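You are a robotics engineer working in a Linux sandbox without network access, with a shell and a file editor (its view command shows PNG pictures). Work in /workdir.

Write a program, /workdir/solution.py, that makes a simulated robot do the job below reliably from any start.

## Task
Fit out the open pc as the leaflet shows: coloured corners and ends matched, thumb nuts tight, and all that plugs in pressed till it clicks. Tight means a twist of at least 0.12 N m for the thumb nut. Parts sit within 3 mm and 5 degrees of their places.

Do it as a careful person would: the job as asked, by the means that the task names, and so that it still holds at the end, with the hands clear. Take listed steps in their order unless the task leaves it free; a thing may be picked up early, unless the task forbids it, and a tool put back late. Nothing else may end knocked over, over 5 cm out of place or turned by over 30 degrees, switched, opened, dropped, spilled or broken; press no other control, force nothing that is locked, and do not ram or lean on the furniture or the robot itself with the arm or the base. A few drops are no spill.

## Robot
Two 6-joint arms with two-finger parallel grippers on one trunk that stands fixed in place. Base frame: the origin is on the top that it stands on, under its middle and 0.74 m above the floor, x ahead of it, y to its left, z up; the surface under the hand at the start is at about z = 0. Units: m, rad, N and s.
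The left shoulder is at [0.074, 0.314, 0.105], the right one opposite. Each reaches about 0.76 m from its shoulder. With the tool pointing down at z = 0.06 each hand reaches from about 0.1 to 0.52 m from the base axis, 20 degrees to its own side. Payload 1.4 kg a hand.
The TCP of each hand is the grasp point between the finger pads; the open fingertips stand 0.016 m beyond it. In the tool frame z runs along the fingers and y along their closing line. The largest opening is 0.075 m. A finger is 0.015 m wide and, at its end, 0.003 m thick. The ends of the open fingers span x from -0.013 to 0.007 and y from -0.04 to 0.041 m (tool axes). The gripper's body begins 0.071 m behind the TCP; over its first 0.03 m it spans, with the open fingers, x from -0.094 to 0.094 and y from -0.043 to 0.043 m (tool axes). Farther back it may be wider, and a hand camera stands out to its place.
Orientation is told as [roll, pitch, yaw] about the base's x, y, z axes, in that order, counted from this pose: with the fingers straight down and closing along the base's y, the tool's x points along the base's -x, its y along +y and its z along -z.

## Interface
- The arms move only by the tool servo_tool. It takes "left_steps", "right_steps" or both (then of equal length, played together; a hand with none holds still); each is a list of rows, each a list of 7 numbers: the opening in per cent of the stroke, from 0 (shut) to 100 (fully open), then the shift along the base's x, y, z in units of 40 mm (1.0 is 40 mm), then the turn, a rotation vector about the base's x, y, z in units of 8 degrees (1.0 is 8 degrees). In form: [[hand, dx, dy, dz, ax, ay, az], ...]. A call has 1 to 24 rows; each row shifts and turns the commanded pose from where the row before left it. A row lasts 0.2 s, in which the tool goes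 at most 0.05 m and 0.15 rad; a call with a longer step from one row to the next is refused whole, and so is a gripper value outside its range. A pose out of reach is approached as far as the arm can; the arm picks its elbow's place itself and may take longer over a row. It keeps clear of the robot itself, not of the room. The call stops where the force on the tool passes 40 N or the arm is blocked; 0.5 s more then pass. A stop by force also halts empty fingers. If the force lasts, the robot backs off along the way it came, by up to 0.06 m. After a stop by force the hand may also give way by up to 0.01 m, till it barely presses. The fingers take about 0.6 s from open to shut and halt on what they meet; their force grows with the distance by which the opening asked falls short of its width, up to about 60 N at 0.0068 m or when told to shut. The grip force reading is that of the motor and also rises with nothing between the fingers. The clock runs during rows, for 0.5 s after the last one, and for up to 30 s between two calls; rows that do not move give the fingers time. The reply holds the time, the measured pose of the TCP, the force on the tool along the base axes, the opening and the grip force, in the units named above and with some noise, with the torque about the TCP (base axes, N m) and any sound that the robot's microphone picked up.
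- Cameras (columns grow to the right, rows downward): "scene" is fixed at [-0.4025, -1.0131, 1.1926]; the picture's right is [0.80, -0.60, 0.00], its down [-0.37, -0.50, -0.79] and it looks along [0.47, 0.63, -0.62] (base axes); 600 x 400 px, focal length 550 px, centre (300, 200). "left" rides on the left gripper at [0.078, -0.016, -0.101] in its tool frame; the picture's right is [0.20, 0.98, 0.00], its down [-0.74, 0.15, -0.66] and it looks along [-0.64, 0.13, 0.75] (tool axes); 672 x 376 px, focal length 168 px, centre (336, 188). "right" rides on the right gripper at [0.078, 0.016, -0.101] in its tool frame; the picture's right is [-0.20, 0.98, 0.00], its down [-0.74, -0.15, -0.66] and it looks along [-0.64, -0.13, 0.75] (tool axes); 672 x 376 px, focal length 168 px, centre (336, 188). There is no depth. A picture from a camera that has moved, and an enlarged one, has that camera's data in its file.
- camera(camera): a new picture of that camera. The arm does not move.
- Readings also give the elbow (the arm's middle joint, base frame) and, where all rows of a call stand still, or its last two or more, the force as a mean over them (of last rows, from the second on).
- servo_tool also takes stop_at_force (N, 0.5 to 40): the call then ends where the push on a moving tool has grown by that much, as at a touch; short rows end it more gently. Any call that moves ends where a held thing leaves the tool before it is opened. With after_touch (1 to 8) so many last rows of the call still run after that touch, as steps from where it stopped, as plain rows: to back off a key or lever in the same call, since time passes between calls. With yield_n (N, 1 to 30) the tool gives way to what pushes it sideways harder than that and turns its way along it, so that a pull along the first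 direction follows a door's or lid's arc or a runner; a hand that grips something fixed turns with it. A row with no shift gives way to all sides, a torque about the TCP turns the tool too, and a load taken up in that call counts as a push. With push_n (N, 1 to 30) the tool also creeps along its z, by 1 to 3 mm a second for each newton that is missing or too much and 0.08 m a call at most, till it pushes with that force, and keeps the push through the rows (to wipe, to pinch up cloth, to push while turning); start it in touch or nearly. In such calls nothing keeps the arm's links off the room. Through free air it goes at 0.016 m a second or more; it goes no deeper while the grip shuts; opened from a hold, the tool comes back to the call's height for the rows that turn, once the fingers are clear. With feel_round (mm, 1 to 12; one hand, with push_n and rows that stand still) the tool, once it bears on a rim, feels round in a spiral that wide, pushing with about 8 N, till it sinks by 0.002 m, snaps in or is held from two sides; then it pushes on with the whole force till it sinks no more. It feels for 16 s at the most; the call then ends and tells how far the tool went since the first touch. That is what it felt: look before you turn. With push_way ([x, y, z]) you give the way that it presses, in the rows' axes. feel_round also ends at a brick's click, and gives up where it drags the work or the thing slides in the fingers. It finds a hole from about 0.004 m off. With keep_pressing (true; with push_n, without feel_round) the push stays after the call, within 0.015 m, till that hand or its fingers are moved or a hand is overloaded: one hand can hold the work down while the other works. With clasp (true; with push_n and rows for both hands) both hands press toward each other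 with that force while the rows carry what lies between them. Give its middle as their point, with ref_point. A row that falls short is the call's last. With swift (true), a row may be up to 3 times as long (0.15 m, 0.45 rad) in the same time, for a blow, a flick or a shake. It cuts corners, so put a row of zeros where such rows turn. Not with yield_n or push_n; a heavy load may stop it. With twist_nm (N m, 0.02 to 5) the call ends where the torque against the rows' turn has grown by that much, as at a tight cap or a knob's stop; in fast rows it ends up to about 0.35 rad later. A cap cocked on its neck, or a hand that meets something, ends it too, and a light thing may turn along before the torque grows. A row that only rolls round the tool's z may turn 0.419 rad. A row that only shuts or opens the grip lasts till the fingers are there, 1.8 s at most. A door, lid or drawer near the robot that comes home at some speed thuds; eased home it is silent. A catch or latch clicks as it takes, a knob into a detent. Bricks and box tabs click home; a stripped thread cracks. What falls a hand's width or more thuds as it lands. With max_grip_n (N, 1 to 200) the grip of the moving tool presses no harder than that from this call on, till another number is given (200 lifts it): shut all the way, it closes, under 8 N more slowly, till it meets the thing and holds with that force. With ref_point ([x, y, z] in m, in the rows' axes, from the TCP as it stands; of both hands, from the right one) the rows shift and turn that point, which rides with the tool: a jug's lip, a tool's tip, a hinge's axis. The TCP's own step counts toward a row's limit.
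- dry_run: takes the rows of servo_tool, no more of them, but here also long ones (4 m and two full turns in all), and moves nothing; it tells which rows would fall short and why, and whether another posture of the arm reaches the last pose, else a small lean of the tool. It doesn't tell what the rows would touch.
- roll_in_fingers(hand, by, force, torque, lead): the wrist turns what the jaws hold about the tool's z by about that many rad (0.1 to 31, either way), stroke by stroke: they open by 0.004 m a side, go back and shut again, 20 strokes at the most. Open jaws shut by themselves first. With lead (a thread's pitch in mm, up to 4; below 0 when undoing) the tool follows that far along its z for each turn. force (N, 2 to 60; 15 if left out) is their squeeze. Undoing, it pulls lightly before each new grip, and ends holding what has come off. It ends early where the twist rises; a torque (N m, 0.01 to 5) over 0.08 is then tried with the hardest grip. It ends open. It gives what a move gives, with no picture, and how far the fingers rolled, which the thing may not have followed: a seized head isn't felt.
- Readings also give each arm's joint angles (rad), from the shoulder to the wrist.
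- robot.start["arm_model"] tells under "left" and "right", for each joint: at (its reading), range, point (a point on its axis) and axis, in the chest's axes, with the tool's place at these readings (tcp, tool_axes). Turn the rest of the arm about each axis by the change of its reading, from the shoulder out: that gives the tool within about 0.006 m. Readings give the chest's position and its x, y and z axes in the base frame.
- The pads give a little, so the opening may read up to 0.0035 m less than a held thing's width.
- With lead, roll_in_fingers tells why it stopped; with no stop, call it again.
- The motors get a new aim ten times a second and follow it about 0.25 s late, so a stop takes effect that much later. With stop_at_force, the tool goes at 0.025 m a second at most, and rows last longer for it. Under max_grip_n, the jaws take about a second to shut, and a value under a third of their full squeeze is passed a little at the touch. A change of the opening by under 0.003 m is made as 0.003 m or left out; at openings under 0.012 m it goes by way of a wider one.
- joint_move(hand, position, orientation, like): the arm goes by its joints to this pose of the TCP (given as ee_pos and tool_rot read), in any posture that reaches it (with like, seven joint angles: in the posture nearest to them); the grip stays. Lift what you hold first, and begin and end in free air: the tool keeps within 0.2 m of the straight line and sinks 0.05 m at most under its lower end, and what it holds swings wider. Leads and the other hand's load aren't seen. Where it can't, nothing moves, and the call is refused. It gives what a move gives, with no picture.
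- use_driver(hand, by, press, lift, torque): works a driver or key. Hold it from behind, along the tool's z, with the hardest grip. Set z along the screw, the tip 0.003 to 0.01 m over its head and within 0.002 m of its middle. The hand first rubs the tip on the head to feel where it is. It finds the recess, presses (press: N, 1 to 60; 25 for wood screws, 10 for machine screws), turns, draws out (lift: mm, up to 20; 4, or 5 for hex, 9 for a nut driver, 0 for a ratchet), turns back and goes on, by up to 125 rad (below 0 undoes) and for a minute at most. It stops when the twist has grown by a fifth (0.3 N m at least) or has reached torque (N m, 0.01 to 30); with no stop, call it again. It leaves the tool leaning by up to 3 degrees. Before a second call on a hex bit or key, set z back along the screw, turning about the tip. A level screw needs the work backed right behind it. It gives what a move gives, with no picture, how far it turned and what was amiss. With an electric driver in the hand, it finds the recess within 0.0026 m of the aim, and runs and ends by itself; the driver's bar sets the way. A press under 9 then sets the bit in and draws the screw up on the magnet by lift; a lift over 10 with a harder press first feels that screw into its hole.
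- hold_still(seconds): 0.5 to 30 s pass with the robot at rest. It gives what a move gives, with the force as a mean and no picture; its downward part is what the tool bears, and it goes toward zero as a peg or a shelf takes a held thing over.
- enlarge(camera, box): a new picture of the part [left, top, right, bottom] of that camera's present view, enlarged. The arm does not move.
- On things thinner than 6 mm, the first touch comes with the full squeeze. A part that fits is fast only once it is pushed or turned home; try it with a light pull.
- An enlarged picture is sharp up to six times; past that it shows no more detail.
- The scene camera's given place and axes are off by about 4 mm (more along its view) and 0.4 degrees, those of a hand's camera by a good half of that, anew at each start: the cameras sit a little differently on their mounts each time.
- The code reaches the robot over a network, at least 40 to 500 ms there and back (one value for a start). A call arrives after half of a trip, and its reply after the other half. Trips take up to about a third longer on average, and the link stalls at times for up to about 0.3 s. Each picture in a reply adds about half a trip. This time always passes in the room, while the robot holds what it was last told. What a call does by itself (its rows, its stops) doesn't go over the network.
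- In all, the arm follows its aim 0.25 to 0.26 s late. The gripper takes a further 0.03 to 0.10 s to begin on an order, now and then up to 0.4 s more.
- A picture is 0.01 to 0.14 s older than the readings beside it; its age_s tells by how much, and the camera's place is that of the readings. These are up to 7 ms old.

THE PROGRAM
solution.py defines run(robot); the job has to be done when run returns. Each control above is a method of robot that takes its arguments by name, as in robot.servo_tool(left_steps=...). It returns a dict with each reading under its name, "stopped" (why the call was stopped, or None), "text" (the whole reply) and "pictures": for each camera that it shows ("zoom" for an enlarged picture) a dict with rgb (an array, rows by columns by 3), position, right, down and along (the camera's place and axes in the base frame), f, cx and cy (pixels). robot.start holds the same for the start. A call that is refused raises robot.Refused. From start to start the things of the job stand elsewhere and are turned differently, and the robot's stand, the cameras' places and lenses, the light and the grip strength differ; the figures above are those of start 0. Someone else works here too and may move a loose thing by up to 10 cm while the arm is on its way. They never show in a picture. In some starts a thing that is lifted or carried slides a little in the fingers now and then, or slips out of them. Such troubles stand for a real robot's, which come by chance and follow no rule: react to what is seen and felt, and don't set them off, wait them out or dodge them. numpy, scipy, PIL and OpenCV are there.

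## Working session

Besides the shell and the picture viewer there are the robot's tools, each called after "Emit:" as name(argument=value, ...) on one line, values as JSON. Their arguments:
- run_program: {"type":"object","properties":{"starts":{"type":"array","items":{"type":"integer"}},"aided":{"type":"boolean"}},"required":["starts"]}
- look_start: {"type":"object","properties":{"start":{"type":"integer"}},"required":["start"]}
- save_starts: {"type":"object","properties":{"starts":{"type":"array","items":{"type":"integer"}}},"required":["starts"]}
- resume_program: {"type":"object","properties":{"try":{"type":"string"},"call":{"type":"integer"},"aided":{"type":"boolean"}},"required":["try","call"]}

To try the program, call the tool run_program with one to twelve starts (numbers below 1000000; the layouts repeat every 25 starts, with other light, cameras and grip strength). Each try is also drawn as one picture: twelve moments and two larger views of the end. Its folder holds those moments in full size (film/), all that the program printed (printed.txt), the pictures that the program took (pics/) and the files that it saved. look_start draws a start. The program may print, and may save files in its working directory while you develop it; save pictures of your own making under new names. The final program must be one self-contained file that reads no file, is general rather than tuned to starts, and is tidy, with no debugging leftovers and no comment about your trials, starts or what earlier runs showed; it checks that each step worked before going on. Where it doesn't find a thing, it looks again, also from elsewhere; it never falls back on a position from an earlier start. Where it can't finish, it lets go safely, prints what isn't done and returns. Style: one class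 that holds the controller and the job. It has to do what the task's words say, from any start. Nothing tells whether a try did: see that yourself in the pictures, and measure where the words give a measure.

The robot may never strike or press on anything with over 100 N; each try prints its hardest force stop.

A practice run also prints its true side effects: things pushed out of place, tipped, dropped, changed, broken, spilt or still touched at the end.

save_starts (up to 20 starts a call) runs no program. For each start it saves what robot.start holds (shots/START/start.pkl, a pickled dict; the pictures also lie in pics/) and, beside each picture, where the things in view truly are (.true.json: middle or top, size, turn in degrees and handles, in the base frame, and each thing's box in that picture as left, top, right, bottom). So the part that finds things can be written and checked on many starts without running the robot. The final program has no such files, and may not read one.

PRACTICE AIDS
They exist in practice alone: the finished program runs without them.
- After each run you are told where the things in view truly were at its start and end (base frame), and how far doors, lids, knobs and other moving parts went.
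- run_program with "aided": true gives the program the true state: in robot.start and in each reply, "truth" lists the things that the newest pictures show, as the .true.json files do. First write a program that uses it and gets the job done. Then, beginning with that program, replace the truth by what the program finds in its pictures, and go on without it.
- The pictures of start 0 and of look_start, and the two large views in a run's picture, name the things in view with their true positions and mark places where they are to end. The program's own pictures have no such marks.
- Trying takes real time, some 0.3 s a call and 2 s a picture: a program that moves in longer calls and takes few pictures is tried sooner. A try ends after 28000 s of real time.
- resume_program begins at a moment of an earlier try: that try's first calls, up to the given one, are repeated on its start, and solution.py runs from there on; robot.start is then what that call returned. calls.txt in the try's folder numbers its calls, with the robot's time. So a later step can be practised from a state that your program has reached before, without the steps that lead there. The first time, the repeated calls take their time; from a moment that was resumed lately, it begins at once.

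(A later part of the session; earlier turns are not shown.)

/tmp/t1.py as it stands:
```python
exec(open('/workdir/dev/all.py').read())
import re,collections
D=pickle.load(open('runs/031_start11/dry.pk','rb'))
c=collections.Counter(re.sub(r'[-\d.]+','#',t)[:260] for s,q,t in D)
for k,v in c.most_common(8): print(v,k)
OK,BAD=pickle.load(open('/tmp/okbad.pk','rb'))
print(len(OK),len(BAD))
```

```bash
cd /workdir; cat src/l_look.py src/n_job.py src/f_plan.py
```

```text
    # ------------------------------------------------------------ looking closely

    def look_over(self, arm, shape, frame, spare):
        return self.look_at(arm, apply(frame, shape.bulk[0].points), spare)

    def post_witness(self, arm, shape, frame):
        """Brings the other hand to where its camera sees a shape from the side; gives a list of the hands that see it."""
        other, links = self.other(arm), self.links(arm, arm.joints)
        points = apply(frame, shape.skin[::len(shape.skin) // 20 + 1])
        middle = points.mean(0)
        joints = self.viewpoints(other, np.tile(middle, (6000, 1)), (0.18, 0.55), 0.35 if middle[Z] < 0.1 else -0.2)[:400]
        sights = (self.links(other, joints).tool @ other.mount)[:, :3, 3] - middle
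        lines = points + np.geomspace(0.008, 0.16, 8)[:, None, None, None] * unit(sights)[:, None]
        free = (room_over(self.levels, lines) >= 0) & (room_along(*links.points[2:4], lines) > 0.04)
        free &= room_beside(hand_solids(arm.side, round(arm.width, 3)), apply(inverse(links.tool), lines)) > 0
        parallax = length(np.cross(unit(sights), unit((links.tool @ arm.mount)[:3, 3] - middle)))
        worth = free.all(0).mean(1) * parallax * (0.7 + np.abs(unit(sights) @ links.tool[:3, Y]))
        options = joints[np.argsort(-worth / np.maximum(length(sights), 0.28))[:80]]
        for goal in options[self.room_for(other, options) > 0.04][:4] if len(options) else []:
            waypoints = self.route(other, goal)
            if waypoints:
                self.glide(other, waypoints, rest=3)
                return [arm, other]
        trace('NO WITNESS', len(joints))  #dbg
        return [arm]

    def inspect(self, arm, part):
        """Tells from close by where a resting part is; gives its pose as this hand sees it, or None where it lies far off."""
        kind, before = part.kind, part.pose
        view, = self.prepare([self.look_over(arm, part.shape, part.pose, 0.02)], [part])
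        others = self.scene([part])
        best = weigh([view], kind, before, others)
        rivals = [weigh([view], kind, bedded(kind, frame), others) for frame in mistakable(kind, before)]
        if best.merit < 0.3:
            near = lambda points: length(points - apply(before, part.shape.middle)) < 0.04
            rivals.append(detect([view], kind, near, self.present([part]), self.random) or best)
        best = max([best] + [seen for seen in rivals if seen.merit > 1.07 * best.merit], key=lambda seen: seen.merit)
        trace('inspect', kind.name, 'found %.2f look %.2f' % (best.found, best.look), steps(before, best.pose), 'at', best.pose[:3, 3] / MM, 'rivals', ' '.join('%.2f' % (r.merit / (best.merit + 1e-6)) for r in rivals))  #dbg
        shot([view], part.shape, best.pose, others, 'inspect')  #dbg
        if best.merit < 0.13:
            self.lose(part, "is not where it was", doubted=True)
        part.pose = aligned(kind, bedded(kind, best.pose), before)
        if length(apply(part.pose, part.shape.skin) - apply(before, part.shape.skin)).max() < 5 * MM:
            return shifted(part.pose, (apply(best.pose, part.shape.middle) - apply(part.pose, part.shape.middle)))
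        return None

    def lose(self, part, why, doubted=False):
        """Strikes off a part's pose, so that it will be looked for, lying any way up."""
        part.last, part.pose, part.seat = apply(part.pose, part.shape.middle), None, None
        part.kind, part.misses = tumbled(part.kind), 0
        part.doubted += [part.last] * doubted
        raise Trouble(f"the {part.kind.name} {why}")

    def miss_load(self, arm):
        load, arm.load = arm.load, None
        load.part.pose = self.tool(arm) @ load.pose
        self.lose(load.part, "slipped out of the fingers")

    def feel_load(self, arm):
        """Checks that the part is still between the fingers; gives its pose."""
        if arm.load.width > THIN and arm.width < 0.6 * MM:
            self.miss_load(arm)
        arm.load.part.pose = self.tool(arm) @ arm.load.pose
        return arm.load.part.pose

    def fit_load(self, arm, views, others):
        """Tells from these views, its own hand's first, how a part sits in the fingers; gives how well it shows."""
        load, tool = arm.load, views[0].tool
        spread = about(pose(position=-PAD) @ load.pose, doubt([1, 3, 1], [2, 0.8, 2])) / (1 if len(views) > 1 else 6)
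        seen = home_in(views, load.part.shape, tool @ load.pose, spread, others, self.random, 0.9, 4, 1.25 if load.sure else 1.1)
        trace('load', load.part.kind.name, 'views %d found %.2f width %.1f' % (len(views), seen.found, arm.width / MM), steps(pose(position=PAD), aligned(load.part.kind, inverse(tool) @ seen.pose, load.pose) @ inverse(load.pose) @ pose(position=PAD)))  #dbg
        shot(views, load.part.shape, seen.pose, others, 'load')  #dbg
        if seen.found > 0.2:
            load.pose = aligned(load.part.kind, inverse(tool) @ seen.pose, load.pose)
            load.sure |= len(views) > 1
        return seen.found

    def check_load(self, arm, witness=False):
        """Looks how the part sits in the fingers, in free air; gives how well it shows."""
        shape, frame = arm.load.part.shape, self.feel_load(arm)
        hands = self.post_witness(arm, shape, frame) if witness else [arm]
        views = [self.look_over(arm, shape, self.feel_load(arm), 0.015)]
        for other in hands[1:]:
            fingers, tool = fingers_shape(round(arm.width, 4)), views[0].tool
            side = self.look_at(other, np.r_[apply(frame, shape.skin), apply(tool, fingers.skin)], 0.01)
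            holder = side.own.pop(1)
            if register(side, fingers, tool, apply(tool, PAD), [(shape, frame)], self.random) > 0.2:
                side.own.append(holder)
                views.append(side)
        return self.fit_load(arm, views, [])

    def show_load(self, arm):
        """Holds the part up between the arms for a look from both."""
        options = self.solve(arm, meeting_poses(arm.side)[:600])
        options = options[np.argsort(length(options - arm.joints))[:100]]
        self.travel(arm, options[np.minimum(self.room_for(arm, options), 0.06).argmax()])
        self.check_load(arm, witness=True)
        arm.load.sure = True

    def move_pc(self, frame):
        """Enters that the PC now stands at this pose, with all that is fitted in it."""
        trace('PC MOVED', steps(self.pc.pose, level(frame)))  #dbg
        shift = level(frame) @ inverse(self.pc.pose)
        for thing in [self.pc] + [thing for thing in self.things if thing.seat is not None]:
            thing.pose = shift @ thing.pose
        self.chart()

    def seat_views(self, hands, part, place):
        """Pictures of a part and its place in the PC from these hands, each laid onto what the part is fitted to."""
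        base = next((t for t in self.things if t.kind and t.kind.name == part.kind.base), self.pc)
        points = np.r_[apply(part.pose, part.shape.skin), apply(self.pc.pose @ place, np.c_[0.05 * np.array(SIGNS), np.zeros(4)])]
        views = []
        for hand in hands:
            view, middle = self.look_at(hand, points, 0.008), apply(self.pc.pose, place[:3, 3])
            others, eye = self.scene([base, part]) + [(part.shape, part.pose)], view.pose
            found = register(view, base.shape, base.pose, middle, others, self.random)
            shot([view], base.shape, base.pose, others, 'base')  #dbg
            drift = eye @ inverse(view.pose)
            if found > 0.2 and not views and length((apply(drift, middle) - middle)[:2]) > 4 * MM:
                before = self.pc.pose
                self.move_pc(drift @ before)
                move_view(view, self.pc.pose @ inverse(before))
            if found > 0.2:
                views.append(view)
            elif not views:
                self.pc.astray = True
                raise Trouble(f"the seat of the {part.kind.name} could not be made out")
        return views

    def as_read(self, view, place):
        """A place in the PC as the readings of the arm that took this view have it."""
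        return self.links(view.arm, view.joints).tool @ inverse(view.tool) @ self.pc.pose @ place

    def sight_seat(self, hands, place):
        """Looks at the held part over its place; gives that as the first hand's readings have it."""
        arm = hands[0]
        self.feel_load(arm)
        views = self.seat_views(hands, arm.load.part, place)
        self.fit_load(arm, views, self.scene())
        return self.as_read(views[0], place)

    def check_seated(self, hands, part, place):
        """Looks at a part that was let go in its place; tells by how much it stands too high."""
        views = self.seat_views(hands, part, place)
        others, shape, frame = self.scene([part]), part.shape, self.pc.pose @ place
        seen = home_in(views, shape, part.pose, about(pose(position=-shape.middle), doubt(1.5, 1.5)), others, self.random, 0.4, 4, 1.2)
        part.pose = aligned(part.kind, seen.pose, frame)
        off = gap(frame, part.pose)
        trace('seated', part.kind.name, 'views %d found %.2f' % (len(views), seen.found), steps(frame, part.pose))  #dbg
        shot(views, shape, part.pose, others, 'seated')  #dbg
        if seen.found < 0.15:
            self.lose(part, "is not to be seen in its seat")
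        if length(off[3:5]) > 3.5 * MM or length(off[:2]) > part.kind.slant or off[5] > part.kind.proud + 2.2 * MM:
            part.kind, part.seat = tumbled(part.kind), None
            raise Trouble(f"the {part.kind.name} does not sit well")
        return off[5]

    # ------------------------------------------------------------ the steps of the leaflet

    def recover(self):
        """Eases both hands off whatever they touch and takes them clear."""
        self.chart()
        for arm in sorted(self.arms, key=lambda arm: bool(arm.load)):
            try:
                self.relax(arm)
                if not arm.load and arm.width < MM:
                    self.grip(arm, 2 * SLACK)
                tool = self.tool(arm)
                room = lambda tools: self.room_for(arm, self.solve(arm, tools))
                if room(tool[None])[0] < 0.02:
                    ways = HOVER * np.array([UP, -tool[:3, Z]])
                    self.withdraw(arm, ways[(room(shifted(tool, ways / 3)) + room(shifted(tool, ways))).argmax()])
                self.anchor(arm)
                if not arm.load:
                    self.park(arm)
            except (Trouble, self.robot.Refused) as trouble:
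                print(f"While clearing the hands, {trouble}.")

    def persist(self, step, *arguments):
        """Repeats a step till it tells that it is done, and clears the hands after each setback."""
        self.setbacks = []
        for _ in range(6 * SETBACKS):
            try:
                if step(*arguments):
                    return
            except (Trouble, self.robot.Refused) as trouble:
                print(f"Trying again: {trouble}.")
                save(self, 'trouble')  #dbg
                self.recover()
                self.setbacks.append(self.attempt)
                if len(self.setbacks) > SETBACKS:
                    raise Trouble(trouble) from None
        raise Trouble("it does not get on")

    def advance(self, kind, seat):
        """Does the next thing that brings a part of this kind into this seat; tells whether it is home."""
        if self.pc.astray:
            self.look_for_pc()
        parts = [thing for thing in self.things if thing.kind and thing.kind.name == kind.name]
        for part in parts:
            if part.seat is not None and np.array_equal(part.seat, seat):
                return not kind.proud or self.tighten(part)
        for part in parts:
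            if part.pose is None and (part.last is not None or all(p.pose is None or p.seat is not None for p in parts)):
                self.look_for(part)
        holder = next((arm for arm in self.arms if arm.load), None)
        if holder:
            self.feel_load(holder)
            plan = self.plan(holder.load.part, seat)
            plan.then() if plan.cost < np.inf else self.put_down(holder)
            return False
        loose = [part for part in parts if part.seat is None and part.pose is not None]
        if not loose:
            raise Trouble(f"no {kind.name} was found")
        strayed = [part for part in loose if self.in_pc(apply(part.pose, part.shape.middle)[None])[0]]
        part, plan = min(((part, self.plan(part, seat)) for part in strayed or loose), key=lambda pair: pair[1].cost)
        low = np.ptp(apply(part.pose, part.shape.skin)[:, Z]) < 0.03 or plan.cost == np.inf
        aside = self.plan_shove(part) if low and plan.cost > 3 * REGRIP else plan
        if aside.cost + REGRIP < plan.cost:
            self.shove(aside.arm, part, aside.tool, aside.shift)
        elif plan.cost < np.inf:
            self.take(plan.arm, part, plan.grip)
        else:
            self.lose(part, "lies where no grip was found for it", doubted=True)
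        return False

    def let_go(self):
        """Puts what is held down on the table, gently, and takes both hands away."""
        for arm in self.arms * 3:
            try:
                if arm.load:
                    self.put_down(arm)
            except (Trouble, self.robot.Refused) as trouble:
                print(f"While letting go, {trouble}.")
                self.recover()
                self.setbacks.append(self.attempt)
        self.recover()

    def get_ready(self):
        """Finds the PC, learns the arms' errors on it and takes stock of the table."""
        views = [view for arm in self.arms for view in self.sweep(arm, (0.6, -0.1, -0.8))]
        self.pc.pose = self.find_pc(views)
        self.calibrate()
        self.take_stock(views)
        return True

    def work(self):
        """Does the job in the leaflet's order."""
        steps = [(kind, seat) for kind in self.kinds for seat in kind.seats]
        try:
            self.wake()
            self.persist(self.get_ready)
            while steps:
                self.persist(self.advance, *steps[0])
                steps.pop(0)
            print("The PC is fitted out.")
        except (Trouble, self.robot.Refused) as trouble:
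            print(f"Stopped: {trouble}. Not fitted: {', '.join(kind.name for kind, _ in steps)}.")
        self.let_go()


def run(robot):
    Assembler(robot).work()

# ---------------------------------------------------------------- planning

HOVER = 0.04
BACK = pose(position=[0, 0, -HOVER])
PECKS = np.array([(0, 0), (0, 0), (1.3, 0), (-1.3, 0), (0, 1.3), (0, -1.3), (2, 2), (-2, -2), (2, -2), (-2, 2)]) * MM
PITCH = 0.8 * MM
TIGHT = 0.17    # N m
THIN = 2.5 * MM    # a grip up to this width can't be told from an empty one by the opening
REGRIP = 4    # what a change of grip costs a plan
SETBACKS = 12    # borne in one step before it is given up


def cheapest(costs):
    """The indices of the finite costs, the lowest first."""
    return np.argsort(costs)[:np.isfinite(costs).sum()]


def grip_of(load):
    return as_grips([(inverse(load.pose), load.width, 0)])


def holding(load, frame, height):
    """The tool's pose at which a held part is this high over a pose."""
    return shifted(frame, height * UP) @ inverse(load.pose)


def varied(grips, costs, count):
    """The indices of cheap grips of which no two are much alike."""
    return thin_out(grips.pose[:len(costs)], costs, [PAD, [0, 0, -0.06], [-0.05, 0, -0.03]], count, 0.016)


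def passing_costs(first, second):
    """What it costs to pass a part from each of the first grips to each of the second."""
    room = room_between(first, second)
    return np.where(room > 2 * MM, REGRIP + 6 * MM / np.maximum(room, MM), np.inf)


@functools.lru_cache(2)
def meeting_poses(side):
    """Tool poses, spread at random, that an arm reaches with ease in the air between the two arms."""
    random = np.random.default_rng(1)
    tools = pose(Rotation.from_quat(random.normal(size=(40000, 4))).as_matrix(),
                 random.uniform([0.17, -0.12, 0.1], [0.42, 0.12, 0.32], (40000, 3)))
    return tools[leeway(unchain(side, tools)) > 0.15][:4000]
```

```bash
cd /workdir; cat exp/dev.py exp/t1.py exp/full.py; cat mk.sh
```

```text
# ---- development harness
import pickle as _pk, time as _tm, os as _os, sys as _sys, resource as _rs, glob as _gl, zlib as _zl, traceback as _tb
np.set_printoptions(precision=1, suppress=True, linewidth=200)
class Counter:
    def __init__(s, robot, n=0): s.r=robot; s.n=n; s.start=robot.start; s.Refused=robot.Refused; s.t=0; s.truth={}
    def __getattr__(s, k):
        f=getattr(s.r,k)
        def call(**a):
            s.n+=1
            if s.n>min(CAP): raise Budget('calls')
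            r=f(**a); s.t=r.get('time_s',s.t)
            if r.get('heard') and r['heard']!='snap': print('[%d] HEARD'%s.n,r['heard'])
            if r.get('stopped') and 'twist_nm' not in a: print('[%d] STOPPED'%s.n,r['stopped'])
            if 'truth' in r: s.truth=r['truth']
            return r
        return call
def bare(shapes):
    keep=[(s,s.templates) for s in shapes]
    for s in shapes: s.templates={}
    return keep
def save(a, name):
    if not hasattr(a.robot,'n'): return
    d=dict(a.__dict__); d['robot']=d['levels']=None
    keep=bare(list({id(s):s for s in [a.pc.shape]+[k.shape for k in a.kinds]+[t.shape for t in a.things]}.values()))
    open(f'state_{a.robot.n:04d}_{name}.pkl','wb').write(_zl.compress(_pk.dumps((d, a.robot.n)),1))
    for s,t in keep: s.templates=t
def restore(robot, path):
    raw=open(sorted(_gl.glob(path if path[0]=='/' else '/workdir/runs/'+path))[-1],'rb').read()
    d,n=_pk.loads(raw if raw[0]==0x80 else _zl.decompress(raw)); a=Assembler.__new__(Assembler); a.__dict__=d; a.robot=Counter(robot,n); CUR[0]=a
    a.kinds=part_kinds(); new={k.name:k for k in a.kinds+holder_kinds()}; a.pc.shape=pc_shape(); a.pc.kind=None; a.pc.__dict__.setdefault('astray',False)
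    for t in a.things:
        if t.kind: t.kind=tumbled(new[t.kind.name]) if t.kind.leans>1 else new[t.kind.name]; t.shape=t.kind.shape
        t.__dict__.setdefault('last',None); t.__dict__.setdefault('doubted',[]); t.__dict__.setdefault('misses',0); t.__dict__.setdefault('merit',0.3); t.__dict__.setdefault('seat',None)
    for arm in a.arms: arm.__dict__.setdefault('trim',np.zeros(6)); arm.__dict__.setdefault('droop',np.zeros(6))
    d.setdefault('clicks',0); d['setbacks']=d.get('setbacks') or []; d.setdefault('attempt',None); d.setdefault('clutter',np.where(a.ground>a.fixtures,a.ground,0)[::2,::2])
    a.chart(); return a
def plot(a, name='map.png'):
    im=relief(a.scene(),a.ground)[...,0]/1e4; im=cv2.applyColorMap(np.uint8(np.clip(np.sqrt(im/.1),0,1)*255),cv2.COLORMAP_TURBO)
    y=int((a.pc.pose[1,3]-MAP_LOW[1])/CELL); cv2.imwrite(name,im[90:460,max(0,y-290):y+290][::-1,::-1])
FORCE_MODE=[None]; LEVEL=1.5; CUR=[None]; LOG=[None]; KEEP=True
def trace(*a,level=1):
    if level<=LEVEL: print('[%d]'%(CUR[0].robot.n if CUR[0] and hasattr(CUR[0].robot,'n') else 0),*a)
AUDIT=[]
def audit(arm,reply):
    if not reply['stopped'] and not any('out of reach' in k for k in reply):
        e=gap(arm.aim,chain(arm.side,arm.joints+arm.droop+lead_of(arm.side,arm.joints,arm.force,arm.torque)).tool); _pk.dump((CUR[0].robot.n,arm.side,unchain(arm.side,arm.aim),arm.joints,arm.force,arm.torque,arm.load and arm.load.part.kind.name),open('raw.pk','ab')); AUDIT.append((length(e[3:])/MM,length(e[:3])/DEG))
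        trace('audit',np.array(AUDIT[-1]),level=3)
class Budget(Exception): pass
CAP=[10**9,10**9]
def steps(a,b): return gap(a,b)*np.repeat([1/DEG,1/MM],3)
def name_of(shape):
    a=CUR[0]
    return 'pc' if shape is a.pc.shape else next((t.kind.name if t.kind else 'leaflet' for t in a.things if t.shape is shape),None)
def shot(views,shape,frame,others,name):
    n=CUR[0].robot.n
    for k,view in enumerate(views):
        im=(255*(view.rgb/255.)**0.7).astype(np.uint8)
        for p in outline(view,[(s,inverse(view.pose)@f) for s,f in [(shape,frame)]+view.own+others],1500,4).pixels: im[int(p[1]),int(p[0])]=(255,0,255)
        im=np.ascontiguousarray(im[::-1,::-1,::-1]); cv2.putText(im,'%d %s %s'%(n,name,view.arm.name),(4,16),0,0.6,(0,255,255),1); cv2.imwrite('v%04d_%s%d.jpg'%(n,name,k),im,[1,80])
    if KEEP:
        vs=[dict(rgb=cv2.imencode('.jpg',v.rgb,[1,95])[1],pose=v.pose,tool=v.tool,joints=v.joints,white=v.white,f=v.f,centre=v.centre,size=v.size,arm=v.arm.name) for v in views]
        arms=[dict(joints=x.joints,play=x.play,width=x.width) for x in CUR[0].arms]
        _pk.dump(dict(n=n,name=name,views=vs,arms=arms,shape=name_of(shape),frame=frame,others=[(name_of(s),f) for s,f in others]),open('views.pk','ab'))
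def keep_views(a,views,part):
    name='stockviews.pk' if part is None else 'lookviews_%04d_%d.pk'%(a.robot.n,[t is part for t in a.things].index(True))
    _pk.dump([dict(rgb=cv2.imencode('.jpg',v.rgb,[1,93])[1],pose=v.pose,tool=v.tool,joints=v.joints,white=v.white,f=v.f,centre=v.centre,size=v.size,arm=v.arm.name,own=[f for s,f in v.own]) for v in views],open(name,'wb'))
    if part is not None: save(a,'look')
def pick_test(a,name,xy,total):
    parts=[t for t in a.things if t.kind and t.kind.name==name and t.pose is not None]; part=min(parts,key=lambda t:length(t.pose[:2,3]*1e3-xy))
    for t in parts:
        if t is not part: t.kind=Record(**{**vars(t.kind),'name':'spare'})
    CAP[0]=a.robot.n+total; print('== pick',name); k=part.kind
    try: a.persist(lambda: a.advance(k,k.seats[0]) or any(x.load for x in a.arms)); r='held'
    except (Trouble,Budget) as e: r=repr(e)
    CAP[0]=10**9
    return '%s %s at %d/%d; '%(name,r,a.robot.n,len(a.setbacks))
def job(a, only=None, per=450, total=10**9):
    """All steps not yet done; goes on after a failed one."""
    out=[]; CAP[1]=a.robot.n+total
    for i,k in enumerate(a.kinds):
        for j,seat in enumerate(k.seats):
            there=[t for t in a.things if t.kind and t.kind.name==k.name and t.seat is not None and np.abs(t.seat-seat).max()<.005]
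            if (only and (i,j) not in only and i not in only) or (there and (not k.proud or getattr(there[0],'tight',0))): continue
            if a.robot.n>=CAP[1] or any(x.load for x in a.arms): continue
            n=a.robot.n; print('== %d.%d'%(i,j),k.name); CAP[0]=n+per
            try:
                a.persist(a.advance,k,seat); out.append('%d.%d:%d%s'%(i,j,a.robot.n-n,'/%d'%len(a.setbacks) if a.setbacks else ''))
                for t in a.things: t.tight=t.seat is not None
            except Exception as e:
                print('FAILED',k.name,repr(e)); out.append('%d.%d:%s'%(i,j,'CAP' if isinstance(e,Budget) else 'FAIL' if isinstance(e,Trouble) else 'CRASH'))
                if not isinstance(e,(Trouble,Budget)): print(_tb.format_exc()[-1100:])
                CAP[0]=a.robot.n+60; CAP[1]+=60*(a.robot.n>CAP[1]); stop=isinstance(e,Budget) and a.robot.n>CAP[1]-61
                try: a.let_go()
                except Exception: print(_tb.format_exc()[-600:])
                if stop: CAP[1]=0
            save(a,'after_%d_%d'%(i,j))
    CAP[:]=10**9,10**9
    a.recover()
    print('audit pct 50 90 99', np.percentile(AUDIT,[50,90,99],axis=0).T.ravel())
    return 'RESULT '+' '.join(out)+' calls %d time %.0f cpu %.0f'%(a.robot.n,a.robot.t,_tm.process_time())
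def quietly(f):
    old=_sys.stdout; _sys.stdout=open('log.txt','w',1)
    try: r=f()
    except Exception: r=_tb.format_exc()[-900:]; print(r)
    else: print(r)
    _sys.stdout=old; print(r)
def fresh(robot,only=None,**k):
    a=CUR[0]=Assembler(Counter(robot)); a.wake(); a.persist(a.get_ready); plot(a); save(a,'stock')
    print('pc',a.pc.pose[:2,3]*1e3,' '.join('%s %.2f'%(t.kind.name[:4],t.merit) for t in a.things if t.kind))
    return job(a,only,**k)
def which(robot):
    import json
    pos=np.array(robot.start['pictures']['scene']['position'])
    table=json.load(open('/workdir/dev/starts.json'))
    L=min(table,key=lambda k:length(np.array(table[k])-pos))
    return int(L) if length(np.array(table[L])-pos)<2e-4 else None
def known(robot):
    L=which(robot)
    f=sorted(_gl.glob('/workdir/runs/*_start%s/state_*stock.pkl'%L))[-1]
    a=restore(robot,f); a.robot.n=0; a.start_no=int(L)
    keep=[(arm.given_mount,arm.mount) for arm in a.arms]; a.note(robot.start)
    for arm in a.arms: arm.aim=read_pose(robot.start,arm.name); arm.opening=STROKE
    a.wake()
    for arm,(g,m) in zip(a.arms,keep): arm.given_mount,arm.mount=g,m
    return a

def run(robot):
    def go():
        L=which(robot)
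        if L in (19,15,12): return fresh(robot,total=170)
        a=known(robot)
        pass
        if L==14: FORCE_MODE[0]=False
        if L in (11,18,17):
            r=pick_test(a,'thumb nut',{11:(661,104),18:(132,323),17:(166,-426)}[L],200); a.let_go(); return r
        return job(a, {2:[8],13:[8],14:[8],10:[7,5],0:[0,1,(2,0)],1:[5,9]}[L], 280, 280)
    quietly(go)

def run(robot):
    quietly(lambda: fresh(robot))
#!/bin/sh
cd /workdir; cat src/*.py exp/dev.py $1 > solution.py; python3 -m py_compile solution.py && python3 -m pyflakes solution.py 2>/dev/null | grep -v "imported but" | head
```

```bash
cd /workdir; cat src/i_find.py src/j_plan.py; grep -n "def lead_of" -A14 src/e_arm.py; grep -n "def deflection" -A12 src/e_arm.py
```

```text
    # ------------------------------------------------------------ finding the things

    def workable(self, points):
        """Which of these points lie on the work area around the PC and within an arm's reach."""
        x, y, _ = np.moveaxis(apply(inverse(self.pc.pose), points), -1, 0)
        return ((points[..., X] > 0) & (points[..., X] < 0.69) & (np.abs(y) < 0.52)
                & (np.hypot(points[..., X] - 0.06, np.abs(points[..., Y]) - 0.3) < 0.66))

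    def in_pc(self, points):
        return (np.abs(apply(inverse(self.pc.pose), points)[:, :2]) < self.pc.shape.high[:2]).all(1)

    def work_area(self, spacing, covered=False):
        """Places on the table of the work area that nothing known covers, or else on top of what does."""
        places = np.array([(x, y, 0) for x in np.arange(0.01, 0.7, spacing) for y in np.arange(-0.9, 0.95, spacing)])
        places = places[self.workable(places)]
        places[:, Z] = np.maximum(-room_over(relief(self.scene(), self.fixtures), places), 0)
        return places[places[:, Z] < (0.06 if covered else 3 * MM)]

    def prepare(self, views, without=()):
        """Gives each view a sketch in which the known things are entered."""
        for view in views:
            view.sketch = sketch(view)
            cover(view.sketch, view.own + self.scene(without) + [(fixtures_shape(), np.eye(4))])
        return views

    def find_leaflets(self, views):
        """Finds the leaflet behind the PC and its neighbour."""
        shape = leaflet_shape()
        for beside in (0, -0.665):
            guess = self.pc.pose @ pose(position=[0.17, beside, 0])
            foot = apply(guess, [[x, y, 1.7 * x] for x in (0, 0.04) for y in np.linspace(-0.25 - beside / 2, 0.25, 5)])
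            best = sorted(views, key=lambda view: -shown(view, foot))[:8]
            seen = max((fit(best, shape, guess @ pose(position=[x, y, 0]), doubt([0.2, 0.5, 1.2], [7, 9, 0.3]),
                            self.scene(), 3, 60) for x in np.linspace(-0.03, 0.03, 4) for y in np.linspace(-0.04, 0.04, 5)),
                       key=lambda result: result.found)
            self.things.append(Record(kind=None, shape=shape, seat=None,
                                      pose=seen.pose if seen.found > 0.25 else guess @ pose(position=[-0.035, 0, 0])))

    def take_stock(self, first_views):
        """Looks over the work area and enters the parts, their holders and whatever else stands there."""
        for view in first_views:
            view.tool = self.links(view.arm, view.joints).tool
            view.pose, view.own[0] = view.tool @ view.arm.mount, (view.own[0][0], view.tool)
        views = self.survey(self.work_area(0.03), 12) + first_views
        keep_views(self, views, None)  #dbg
        return self.read_stock(views)

    def read_stock(self, views):
        self.things = []
        self.find_leaflets(views)
        self.prepare(views)
        wanted = [kind for kind in self.kinds for _ in kind.seats]
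        wanted.sort(key=lambda kind: (SEARCH_ORDER.index(kind.marks[0]), -length(kind.shape.high - kind.shape.low)))
        sought = [Record(kind=kind, shape=kind.shape, pose=None, merit=0, last=None, doubted=[], misses=0, seat=None)
                  for kind in holder_kinds() + wanted]
        self.things += sought
        for sure in (0.01, 0.22):
            for thing in (thing for thing in sought if thing.merit < sure):
                self.spot(views, thing, self.workable)
                for view in views if thing.merit else []:
                    cover(view.sketch, [(thing.shape, thing.pose)])
            for holder in self.holders():
                self.settle_holder(views, holder)
        self.map_clutter(views, self.workable)
        return views

    def holders(self):
        return [thing for thing in self.present() if thing.kind and not len(thing.kind.seats)]

    def settle_holder(self, views, holder):
        """Lets the parts that wait in a holder tell which way round it lies."""
        told = [level(part.pose @ inverse(home)) for part in self.present() if part.kind for home in homes_of(holder, part)]
        frames = np.array([holder.pose] + told)
        corners = apply(frames, [holder.shape.low, holder.shape.high])
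        votes = (length(corners[:, None] - corners).max(-1) < 0.015).sum(1)
        seen = weigh(views, holder.kind, frames[votes.argmax()], self.scene([holder]))
        holder.pose = bedded(holder.kind, seen.pose)

    def spot(self, views, thing, allowed):
        """Enters where the views show a thing that is missing, if they show it better than any before."""
        possible = lambda points: allowed(points) & (~self.in_pc(points) | (thing.kind.leans > 1))
        homes = [holder.pose @ home for holder in self.holders() for home in homes_of(holder, thing)]
        seen = detect(views, thing.kind, possible, self.present([thing]), self.random, homes, thing.doubted)
        if seen and seen.merit > thing.merit:
            thing.pose, thing.merit = seen.pose, seen.merit

    def look_for(self, part):
        """Looks for a part that is missing: near its last place, then at what is unknown, and then all over."""
        around = lambda radius: lambda points: self.workable(points) & (length((points - part.last)[..., :2]) < radius)
        unknown = relief([], self.ground - self.fixtures)
        cluttered = lambda points: self.workable(points) & (room_over(unknown, points * [1, 1, 0] + 3 * MM * UP) < 0)
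        stages = [(around(0.12), 4), (around(0.25), 6)] * (part.last is not None) + [(cluttered, 6), (self.workable, 12)]
        views, best, part.merit = [], None, 0
        for where, stops in stages:
            part.pose = None
            self.chart()
            places = self.work_area(0.015 if where is cluttered else 0.03, part.kind.leans > 1)
            if where(places).any():
                views += self.prepare(self.survey(places[where(places)], stops))
                keep_views(self, views, part)  #dbg
                self.spot(views, part, self.workable if where is cluttered else where)
            best = part.pose = best if part.pose is None else part.pose
            trace('look_for', part.kind.name, stops, *([part.pose[:3, 3] / MM, 'up', part.pose[Z, :3], 'merit %.2f' % part.merit] if part.merit else ['nothing']))  #dbg
            if part.merit > 0.22:
                break
        if part.pose is not None:
            shot(sorted(views, key=lambda v: -shown(v, apply(part.pose, part.shape.skin)))[:2], part.shape, part.pose, self.scene([part]), 'found')  #dbg
            for view in views:
                cover(view.sketch, [(part.shape, part.pose)])
            middle = apply(part.pose, part.shape.middle)
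            self.map_clutter(views, lambda points: self.workable(points) & (length((points - middle)[..., :2]) < 0.12))
        part.kind = part.kind if part.pose is not None else tumbled(part.kind)

    def look_for_pc(self):
        """Finds the PC anew after it was not seen at its place."""
        corners = np.array([(x, y, 0.03) for x in np.linspace(-0.15, 0.15, 7) for y in np.linspace(-0.2, 0.2, 9)])
        views = self.survey(apply(self.pc.pose, corners), 3)
        self.move_pc(self.find_pc(views, self.pc.pose))
        self.pc.astray = False

    def map_clutter(self, views, seen):
        """Raises the ground outside the work area, and at the places seen where unknown things stand."""
        cells = np.stack(np.meshgrid(*[np.arange(0, n, 2) for n in MAP_SIZE], indexing="ij"), -1)
        places = np.dstack([MAP_LOW + (cells + 1) * CELL, 0 * cells[..., 0]])
        heights = np.where(self.workable(places) | (np.abs(places[..., Y]) < 0.25), self.clutter * ~seen(places), 0.09)
        free = seen(places) & (room_over(relief(self.scene(), self.fixtures), places + 6 * MM * UP, 9) > 8 * MM)
        heights[free] = clutter([view.sketch for view in views], places[free])
        heights = cv2.morphologyEx(np.float32(heights), cv2.MORPH_OPEN, np.ones((2, 2)))
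        self.clutter = cv2.morphologyEx(heights, cv2.MORPH_CLOSE, np.ones((3, 3)))
        self.ground = np.maximum(self.fixtures, np.kron(self.clutter, np.ones((2, 2), np.float32)))
        self.chart()

    # ------------------------------------------------------------ choosing grips

    def rate(self, arm, tools, widths, openings, rise):
        """What it costs to have the hand at each of these poses, to work its fingers there and to lift it from there."""
        joints = self.solve(arm, tools)
        ease = np.minimum(self.reach(arm, joints), self.reach(arm, self.solve(arm, shifted(tools, rise * UP))))
        chosen = np.nonzero((ease > 0.03) & (tools[:, Z, Z] < -0.5) & (np.abs(tools[:, Z, Y]) < 0.8))[0]
        other, hand = self.other(arm), hand_skin(arm.side)
        parked = Record(**{**vars(other), "joints": self.parking(other), "load": None})
        costs, ends = np.full(len(tools), np.inf), hand.points[:, Z] > 0
        for batch in np.array_split(chosen, len(chosen) // 100 + 1) if len(chosen) else []:
            across = np.linspace(widths[batch] + 4 * MM, openings[batch], 4, endpoint=False)[..., None, None]
            tips = apply(tools[batch], hand.points[ends] + hand.opens[ends] * across)
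            room = np.minimum(self.room(arm, joints[batch], openings[batch], None, parked),
                              room_over(self.levels, tips, 2.5).min((0, 2)) + 0.5 * MM)
            costs[batch] = np.where(room > 0.5 * MM, 4 * MM / (np.abs(room) + MM) + 0.04 / ease[batch], np.inf)
        return costs + self.distrust(arm, joints)

    def distrust(self, arm, joints):
        """What it costs to come near postures in which something went wrong; it also makes the plans vary."""
        near = [3 * np.exp(-(length(joints - tried) / 0.4) ** 2) for who, tried in filter(None, self.setbacks) if who is arm]
        return sum(near) + 0.5 * len(self.setbacks) * self.random.random(len(joints))

    def rate_picks(self, arm, kind, frames, grips):
        """What it costs to pick a part up or set it down, for each of its poses and each grip."""
        tools = frames[:, None] @ grips.pose
        lever = length((apply(tools, PAD) - apply(frames, kind.shape.middle)[:, None])[..., :2])
        costs = self.rate(arm, tools.reshape(-1, 4, 4), *np.tile([grips.width, grips.opening], len(frames)), 0.5 * HOVER)
        return costs.reshape(lever.shape) + grips.cost + (lever / 0.06) ** 2 + 2 * (1 + tools[..., Z, Z])

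    def rate_seats(self, arm, kind, frames, grips):
        """What it costs to press a part home, for each of its poses there and each grip."""
        tools = (frames[:, None] @ grips.pose).reshape(-1, 4, 4)
        costs = self.rate(arm, tools, *np.tile([grips.width, grips.opening], len(frames)), kind.entry + 0.012)
        lead = deflection(arm.side, self.solve(arm, tools), -kind.force * UP)
        costs += 15 * np.maximum((lead / MOST_LEAD).max(1) - 0.85, 0) + (2 + kind.force / 6) * (1 + tools[:, Z, Z])
        lever = length(apply(grips.pose, PAD)[:, :2]) / (0.012 + 0.25 * kind.shape.high[:2].max())
        return costs.reshape(len(frames), -1) + grips.cost + lever ** 2 * (0.25 + kind.force / 48)

    def raised(self, frame, grips):
        """The grips for a part that lies in this pose, raised where the fingertips would meet what is under it."""
        tips = apply(frame @ grips.pose, fingertips(grips.opening))
        rise = np.clip(1.2 * MM - room_over(self.levels, tips - 0.01 * UP).min(1) - 0.01, 0, 3 * MM)
        grips = grips.copy()
        grips.pose = grips.approach = shifted(grips.pose, rise[:, None] * frame[Z, :3])
        grips.cost += rise / (2 * MM)
        return grips

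    def picks(self, arm, part, askew):
        """A part's grips with what it costs to pick it up in each.

        If need be the fingers close askew and wider, and so turn the part into the grip."""
        grips = self.raised(part.pose, part.kind.grips)
        grips.cost = self.rate_picks(arm, part.kind, part.pose[None], grips)[0]
        upper = np.nonzero((part.pose @ grips.pose)[:, Z, Z] < -0.3)[0]
        if askew and len(upper):
            index = self.random.choice(upper, 12000)
            steps = self.random.uniform(-1, 1, (len(index), 6)) * [25 * DEG, 4 * DEG, 30 * DEG, 3 * MM, 2 * MM, 0]
            steps *= self.random.random((len(index), 1)) ** 0.5
            trials = part.kind.grips[index]
            trials.pose = nudged(trials.pose @ pose(position=PAD), steps) @ pose(position=-PAD)
            trials.cost += 2 + (length(steps[:, :3]) / (14 * DEG)) ** 2
            near = np.nonzero(self.reach(arm, self.solve(arm, part.pose @ trials.pose)) > 0.03)[0][:2500]
            index, trials = index[near], self.raised(part.pose, trials[near])
            points = apply(inverse(trials.pose), part.kind.skin)
            for _ in range(5):
                tight = room_to_hand(points, trials.opening[:, None]).min(1, initial=1) < 2 * MM
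                trials.opening = np.minimum(trials.opening + 4 * MM * tight, STROKE)
            index, trials = index[~tight], self.raised(part.pose, trials[~tight])
            costs = self.rate_picks(arm, part.kind, part.pose[None], trials)[0]
            for k in cheapest(costs):
                if costs[k] < grips.cost[index[k]]:
                    grips[index[k]] = (*grips[index[k]].item()[:2], costs[k], trials.pose[k], trials.opening[k])
        return grips

    def seat_poses(self, kind, seat):
        return self.pc.pose @ pose(position=seat) @ kind.turns

    def plan(self, part, seat, askew=False):
        """The cheapest way to bring a part to its seat: its cost, the first arm and grip, and what follows."""
        kind, count = part.kind, len(part.kind.turns)
        self.chart(part)
        seats = self.seat_poses(kind, seat)
        best, holds, ends = Record(cost=np.inf), {}, {}
        for arm in self.arms:
            ends[arm.name] = np.tile(self.rate_seats(arm, kind, seats, kind.grips[:len(kind.grips) // count]).min(0), count)
            if arm.load:
                grips = grip_of(arm.load)
                costs = self.rate_seats(arm, kind, seats, grips).min(0)
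            elif self.other(arm).load:
                continue
            else:
                grips = self.picks(arm, part, askew)
                costs = grips.cost + ends[arm.name]
            if costs.min() < best.cost:
                best = Record(cost=costs.min(), arm=arm, grip=grips[costs.argmin()], then=functools.partial(self.insert, arm, seat))
            holds[arm.name] = grips[varied(grips, grips.cost, 24)]
        for planner in (self.plan_relay, self.plan_handovers):
            best = planner(kind, holds, ends, best)
        trace('plan', kind.name, 'holds', [len(h) for h in holds.values()], 'ends', np.array([e.min() for e in ends.values()]), 'cost %.1f' % best.cost, *([best.arm.name, best.then.func.__name__] if best.cost < 99 else []))  #dbg
        if best.cost > 15 and not askew and not any(arm.load for arm in self.arms):
            return self.plan(part, seat, True)
        return best

    def easier_places(self, part):
        """Shifts by which a part can slide over the table, and what it then costs to pick it up."""
        shape = part.shape
        ways = (self.pc.pose[:3, :3] @ spin(Z, np.arange(0, 360, 2.5) * DEG))[..., X]
        shifts = ways[:, None] * np.r_[0:0.06:0.005, 0.06:0.28:0.01][:, None]
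        core = apply(part.pose, np.clip(shape.skin, *np.sort([shape.low + 5 * MM, shape.high - 5 * MM], 0)))
        solid = cv2.morphologyEx(self.ground, cv2.MORPH_OPEN, np.ones((7, 7)))
        room = room_over(relief(self.scene([part]), solid), core + shifts[..., None, :], 9)
        free = np.minimum.accumulate((room < 0).sum(-1) <= (room[0, 0] < 0).sum(), 1) & (length(shifts) > 0.015)
        shifts, costs = shifts[free], 10 * length(shifts[free]) + 2 - 80 * np.clip(room[free], 0, 0.025).mean(-1)
        kept = thin_out(pose(position=shifts), costs, np.zeros((1, 3)), 30, 0.025)
        flat = bedded(part.kind, part.pose, 45 * DEG)
        frames, grips = shifted(flat, shifts[kept]), self.raised(flat, part.kind.grips)
        picks = [self.rate_picks(arm, part.kind, frames, grips) for arm in self.arms] if len(kept) else np.zeros((2, 0, 4))
        remote = lambda frames: np.min([length(frames[..., :3, 3] - shoulder(side)) for side in (1, -1)], 0)
        nearer = np.where(remote(frames) < remote(part.pose) - 0.02, 40 * remote(frames), np.inf) if remote(part.pose) > 0.55 else np.inf
        picks = np.sort(np.hstack(picks))[:, :4]
        return shifts[kept], costs[kept] + np.minimum(np.minimum(picks, picks[:, :1] + 4).mean(1), nearer)

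    def plan_shove(self, part):
        """The cheapest way to slide a part, under the shut fingertips or before them, to where it is easy to pick up."""
        self.chart(part)
        middle, points = apply(part.pose, part.shape.middle), apply(part.pose, part.shape.skin)
        foot = middle * [1, 1, 0]
        top = foot - room_over(relief([(part.shape, part.pose)], 0 * self.ground), foot) * UP
        shifts, onward = self.easier_places(part)
        onward += 2 * REGRIP
        turns = axes_from(self.random.normal([0, 0, -1], [0.8, 0.8, 0], (20000, 3)), self.random.normal(size=(20000, 3)))
        turns = turns[(turns[:, Z] @ (hand_skin(1).points[::5] - TIP * UP).T).min(1) > -0.008]
        best = Record(cost=np.inf)
        for k, arm in itertools.product(cheapest(onward)[:12], self.arms):
            way = unit(shifts[k])
            behind = ((middle - points) @ way)[np.abs(np.cross(way, points - middle)[:, Z]) < 0.012].max(initial=0)
            rolls = part.kind.round and abs(way @ part.pose[:3, Z]) < 0.95
            rear = foot + (points[:, Z].min() + 5 * MM) * UP - (behind + 0.011) * way
            for tip, shift in [(rear, shifts[k] + 6 * MM * way), (top, shifts[k])][:(2 - rolls) * (onward[k] + 2 < best.cost)]:
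                tools = pose(turns, tip - TIP * turns[..., Z])
                tools = tools[self.reach(arm, self.solve(arm, tools)) > 0.03][:800]
                tools = tools[(tip is top) | (room_to_hand(apply(inverse(tools), points), 0).min(1) > 3 * MM)]
                costs = 2 * (1 + tools[:, Z, Z]) + onward[k] + (tip is top)
                costs += 9 * (FORCE_MODE[0] == (tip is rear))  #dbg
                for share in (0, 1, 0.33, 0.67):
                    left = np.isfinite(costs)
                    if left.any():
                        costs[left] += self.rate(arm, shifted(tools[left], share * shift), *np.zeros((2, left.sum())), 0.01) / 4
                if costs.min(initial=np.inf) < best.cost:
                    best = Record(cost=costs.min(), arm=arm, tool=tools[costs.argmin()], shift=shift)
        trace('shove', part.kind.name, 'cost %.1f' % best.cost, *([best.arm.name, 'tip', apply(best.tool, TIP * UP) / MM, 'tilt %.0f' % (math.acos(-best.tool[Z, Z]) / DEG), best.shift / MM] if best.cost < 99 else []))  #dbg
        return best

    def free_spots(self, radius, count, least=5 * MM):
        """Places where the table is bare within this radius, the handiest for both arms first."""
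        places = np.array([(x, y, 0) for x in np.arange(0.1, 0.5, 0.015) for y in np.arange(-0.5, 0.5, 0.015)])
        disc = np.array([spin(Z, angle)[:, X] * r for angle in np.arange(0, 6.28, 0.3) for r in np.arange(0, radius, 0.006)])
        room = room_over(self.levels, places[:, None] + disc + 2 * MM * UP, 20).min(1)
        awkward = np.max([length(places - shoulder(side)) for side in (1, -1)], 0) - 4 * room + (room < 5 * MM)
        spots = []
        for place in places[np.argsort(awkward)][room[np.argsort(awkward)] > least]:
            if len(spots) < count and all(length(place - spot) > 0.04 for spot in spots):
                spots.append(place)
        return np.reshape(spots, (-1, 3))

    def plan_relay(self, kind, holds, ends, best):
        """The best plan, or a cheaper one in which the part is set down on the table and taken up anew."""
        if not kind.stands or best.cost < 2 + REGRIP:
            return best
        places = self.free_spots(length(kind.shape.high[:2]) + 0.006, 6)
        spots = pose(spin(Z, np.arange(12) * 30 * DEG), places[:, None]).reshape(-1, 4, 4)
        onward = np.full(len(spots), np.inf)
        for arm in self.arms if len(spots) else []:
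            chosen = varied(kind.grips, ends[arm.name][:len(kind.grips) // len(kind.turns)], 8)
            if len(chosen):
                costs = self.rate_picks(arm, kind, spots, self.raised(spots[0], kind.grips[chosen])) + ends[arm.name][chosen]
                onward = np.minimum(onward, costs.min(1))
        for arm in self.arms if len(spots) else []:
            grips = holds.get(arm.name, [])[:12]
            if len(grips):
                costs = self.rate_picks(arm, kind, spots, grips) + onward[:, None] + REGRIP
                spot, k = np.unravel_index(costs.argmin(), costs.shape)
                if costs.min() < best.cost:
                    best = Record(cost=costs.min(), arm=arm, grip=grips[k], then=functools.partial(self.set_down, arm, spots[spot]))
        return best

    def plan_handovers(self, kind, holds, ends, best):
        """The best plan, or a cheaper one in which the hands pass the part to each other once or more."""
        least = min(grips.cost.min(initial=np.inf) for grips in holds.values())
        awkward = kind.grips.cost + (length(apply(kind.grips.pose, PAD) - kind.shape.middle) / 0.06) ** 2
        for passes in range(3):
            onward = {}
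            for giver in self.arms:
                ahead = ends[self.other(giver).name]
                chosen = varied(kind.grips, np.where(least + REGRIP + ahead < best.cost, ahead, np.inf), 60)
                grips, own = kind.grips[chosen], holds.get(giver.name, kind.grips[:0])
                costs = own.cost[:, None] + passing_costs(own, grips) + ahead[chosen]
                for i, j in zip(*np.unravel_index(cheapest(costs.ravel())[:12], costs.shape)) if costs.size else []:
                    joints = self.meeting(giver, own[i], grips[j]) if costs[i, j] < best.cost else None
                    if joints is not None:
                        best = Record(cost=costs[i, j], arm=giver, grip=own[i],
                                      then=functools.partial(self.hand_over, giver, joints, grips[j]))
                onward[giver.name] = grips, ahead[chosen]
            if passes == 2 or best.cost < least + (passes + 2) * REGRIP + 2:
                break
            between = self.random.permutation(len(kind.grips))[:300]
            ends = {name: np.full(len(kind.grips), np.inf) for name in ends}
            for name, (grips, ahead) in onward.items():
                costs = passing_costs(kind.grips[between], grips[:24]) + ahead[:24]
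                ends[name][between] = awkward[between] + costs.min(1, initial=np.inf)
        return best

    def meeting(self, giver, held, grip):
        """The giver's joint angles at which the other hand can come to this grip, or None."""
        taker = self.other(giver)
        tools = meeting_poses(giver.side)
        theirs = tools @ inverse(held.pose) @ grip.pose
        joints = [self.solve(arm, np.stack([own, own @ BACK], 1)) for arm, own in ((giver, tools), (taker, theirs))]
        ease = np.minimum(self.reach(giver, joints[0]), self.reach(taker, joints[1])).min(1)
        doubts = self.distrust(giver, joints[0][:, 0]) + self.distrust(taker, joints[1][:, 1])
        for k in np.argsort(0.6 * tools[:, Z, 3] - np.minimum(ease, 0.3) + 0.05 * doubts)[:10]:
            if ease[k] > 0.08 and all(
                    self.room(arm, own[k], width).min() > 0.025 and self.room(arm, own[k], width, None, Record(
                        **{**vars(self.other(arm)), "joints": others[k, 0], "load": None, "width": across})).min() > 2 * MM
                    for arm, own, others, width, across in ((giver, *joints, held.width, grip.width),
                                                            (taker, *joints[::-1], grip.width, held.width))):
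                return joints[0][k, 0]
        return None
72:def lead_of(side, joints, force, torque):
73-    """How far the command leads the joints, as told by the force and torque reckoned from the motors."""
74-    links = chain(side, joints)
75-    return -(links.axes * (np.cross(links.tool[:3, 3] - links.points, force) + torque)).sum(-1) / STIFFNESS
76-
77-
78-def leeway(joints):
79-    """How far the joints are from their nearest limit."""
80-    return np.minimum(joints - JOINT_LOW, JOINT_HIGH - joints).min(-1)
81-
82-
83-def read_pose(reply, hand):
84-    rotation = Rotation.from_euler("xyz", reply[hand + "_tool_rot"]).as_matrix() @ DOWNWARD
85-    return pose(rotation, reply[hand + "_ee_pos"])
86-
66:def deflection(side, joints, force):
67-    """How far the command must lead the joints for the pads to exert this force."""
68-    links = chain(side, joints)
69-    return np.cross(links.axes, apply(links.tool, PAD)[..., None, :] - links.points) @ force / STIFFNESS
70-
71-
72-def lead_of(side, joints, force, torque):
73-    """How far the command leads the joints, as told by the force and torque reckoned from the motors."""
74-    links = chain(side, joints)
75-    return -(links.axes * (np.cross(links.tool[:3, 3] - links.points, force) + torque)).sum(-1) / STIFFNESS
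76-
77-
78-def leeway(joints):
```

```bash
cd /workdir; grep -h "STOPPED" runs/039_*/log.txt runs/038_*/log.txt | sed 's/^\[[0-9]*\] //' | sed 's/[0-9.]\+/N/g' | sort | uniq -c | sort -rn | head; grep -h "stroke" runs/039_start0/log.txt | tail -20 | cut -c1-400
```

```text
      1 STOPPED stopped in row N (right hand): the held thing left the tool; the commanded pose is now the measured one
      1 STOPPED stopped in row N (left hand): the held thing left the tool; the commanded pose is now the measured one
      1 STOPPED stopped in row N (left hand): the force on the tool passed its limit at N N (the readings are from after the stop); the commanded pose is now the measured one
[209] strokes left tilt 0 run 18
[218] stroke 170 w 15.3 tq 90.0 F [ 5.1 -2.3  1.5] [-0.5  0.2 -1.7] [ 0.6  1.5 -2.9] 
[221] stroke 169 w 15.5 tq 60.0 F [ 3.2 -2.8  0.1] [-0.7 -0.2 -2.6] [ 0.6  2.  -2.7] 
[224] stroke 169 w 15.4 tq 80.0 F [ 1.4 -0.6 -0.1] [-0.1 -0.6  0.4] [ 0.7  2.  -0.3] 
[227] stroke 170 w 15.0 tq 110.0 F [ 7.1 -2.9  2.8] [ 1.2 -0.9  0.6] [0.9 2.9 0.4] 
[230] stroke 169 w 15.3 tq 40.0 F [ 2.8 -0.7  1.5] [-0.  -0.6  1. ] [0.6 1.7 0.1] 
[233] stroke 169 w 15.2 tq 0.0 F [ 2.4 -1.6  1.6] [-0.2 -0.2 -0.1] [ 0.6  1.6 -0.4] 
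[236] stroke 169 w 15.3 tq 70.0 F [ 3.1 -1.7  1.1] [-0.3  0.5 -0.2] [0.4 1.2 0.4] 
[239] stroke 169 w 15.2 tq 60.0 F [ 4.8 -1.8  2.3] [ 0.3 -0.7  1.6] [0.5 1.6 1. ] 
[242] stroke 169 w 15.0 tq 60.0 F [ 2.7 -0.3  0.9] [-0.7 -0.   0.2] [0.5 1.  0. ] 
[245] stroke 169 w 15.2 tq 20.0 F [-2.1  0.2  0.6] [ 0.1 -0.9  0.4] [ 0.5  1.6 -0.3] 
[248] stroke 169 w 15.0 tq 50.0 F [ 2.  -0.6  1.4] [-0.6  0.9  0.7] [0.3 0.4 0.4] 
[251] stroke 169 w 15.3 tq 30.0 F [ 2.5 -1.   1.1] [0.8 0.2 0.4] [ 0.6  0.9 -0.7] 
[254] stroke 143 w 15.3 tq -70.0 F [-1.7  1.6 -0.1] [ 0.2 -0.4  0.9] [-0.3  2.1  0.2] tight
[263] stroke 169 w 0.0 tq -10.0 F [0.7 1.4 0.9] [-31.4   7.3 -10.5] [-30.6   7.1 -10.8] 
[270] strokes left tilt 0 run 18
[278] stroke 3 w 15.2 tq -100.0 F [ 2.9 -0.4  1.8] [-0.3  0.  -1.1] [-0.3  0.4 -1.4] tight
[285] stroke 3 w 15.2 tq -90.0 F [ 4.1 -0.9  2.1] [ 6.9 -2.7  1.7] [-0.8 -0.8  0.8] tight
```

```bash
cd /workdir; ls runs/039_start0 | head -30; sed -n 250,266p runs/039_start0/calls.txt | cut -c1-300; grep -rh "torque against" runs/0[23]*_start*/*.txt | sed 's/[0-9.]\+/N/g' | cut -c1-300| sort | uniq -c | sort -rn | head -5; grep -rh "out of reach" runs/0[123]*_start*/*.txt | sed 's/[0-9.]\+/N/g' | cut -c1-400| sort | uniq -c | sort -rn | head -5
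```

```text
calls.txt
film
film.png
log.txt
lookviews_0105_7.pk
pics
printed.txt
raw.pk
solution.py
state_0052_after_0_0.pkl
state_0061_trouble.pkl
state_0085_trouble.pkl
state_0105_look.pkl
state_0170_after_1_0.pkl
state_0264_trouble.pkl
state_0294_after_2_0.pkl
v0013_inspect0.jpg
v0024_load0.jpg
v0030_base0.jpg
v0031_base0.jpg
v0031_load0.jpg
v0031_load1.jpg
v0033_base0.jpg
v0034_base0.jpg
v0034_load0.jpg
v0034_load1.jpg
v0045_base0.jpg
v0046_base0.jpg
v0046_load0.jpg
v0046_load1.jpg
250 601.4 s servo_tool
251 611.1 s servo_tool
252 616.9 s servo_tool
253 617.9 s servo_tool
254 626.7 s servo_tool
255 632.1 s servo_tool
256 634.6 s servo_tool
257 636.8 s servo_tool
258 638.9 s servo_tool
259 641.1 s servo_tool
260 643.2 s servo_tool
261 645.4 s servo_tool
262 647.5 s servo_tool
263 654.5 s servo_tool
264 655.6 s servo_tool
265 658.0 s servo_tool
266 660.0 s servo_tool
     12 Trying again: the right arm was held up: out of reachN
      4 Trying again: the left arm was held up: out of reachN
      1 While clearing the hands, the left arm was held up: out of reachN
      1 Trying again: the right arm was held up (right hand out of reach, approached as far as the arm can)N
      1 FAILED thumb nut Trouble(Trouble('the right arm was held up: out of reach'))
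```

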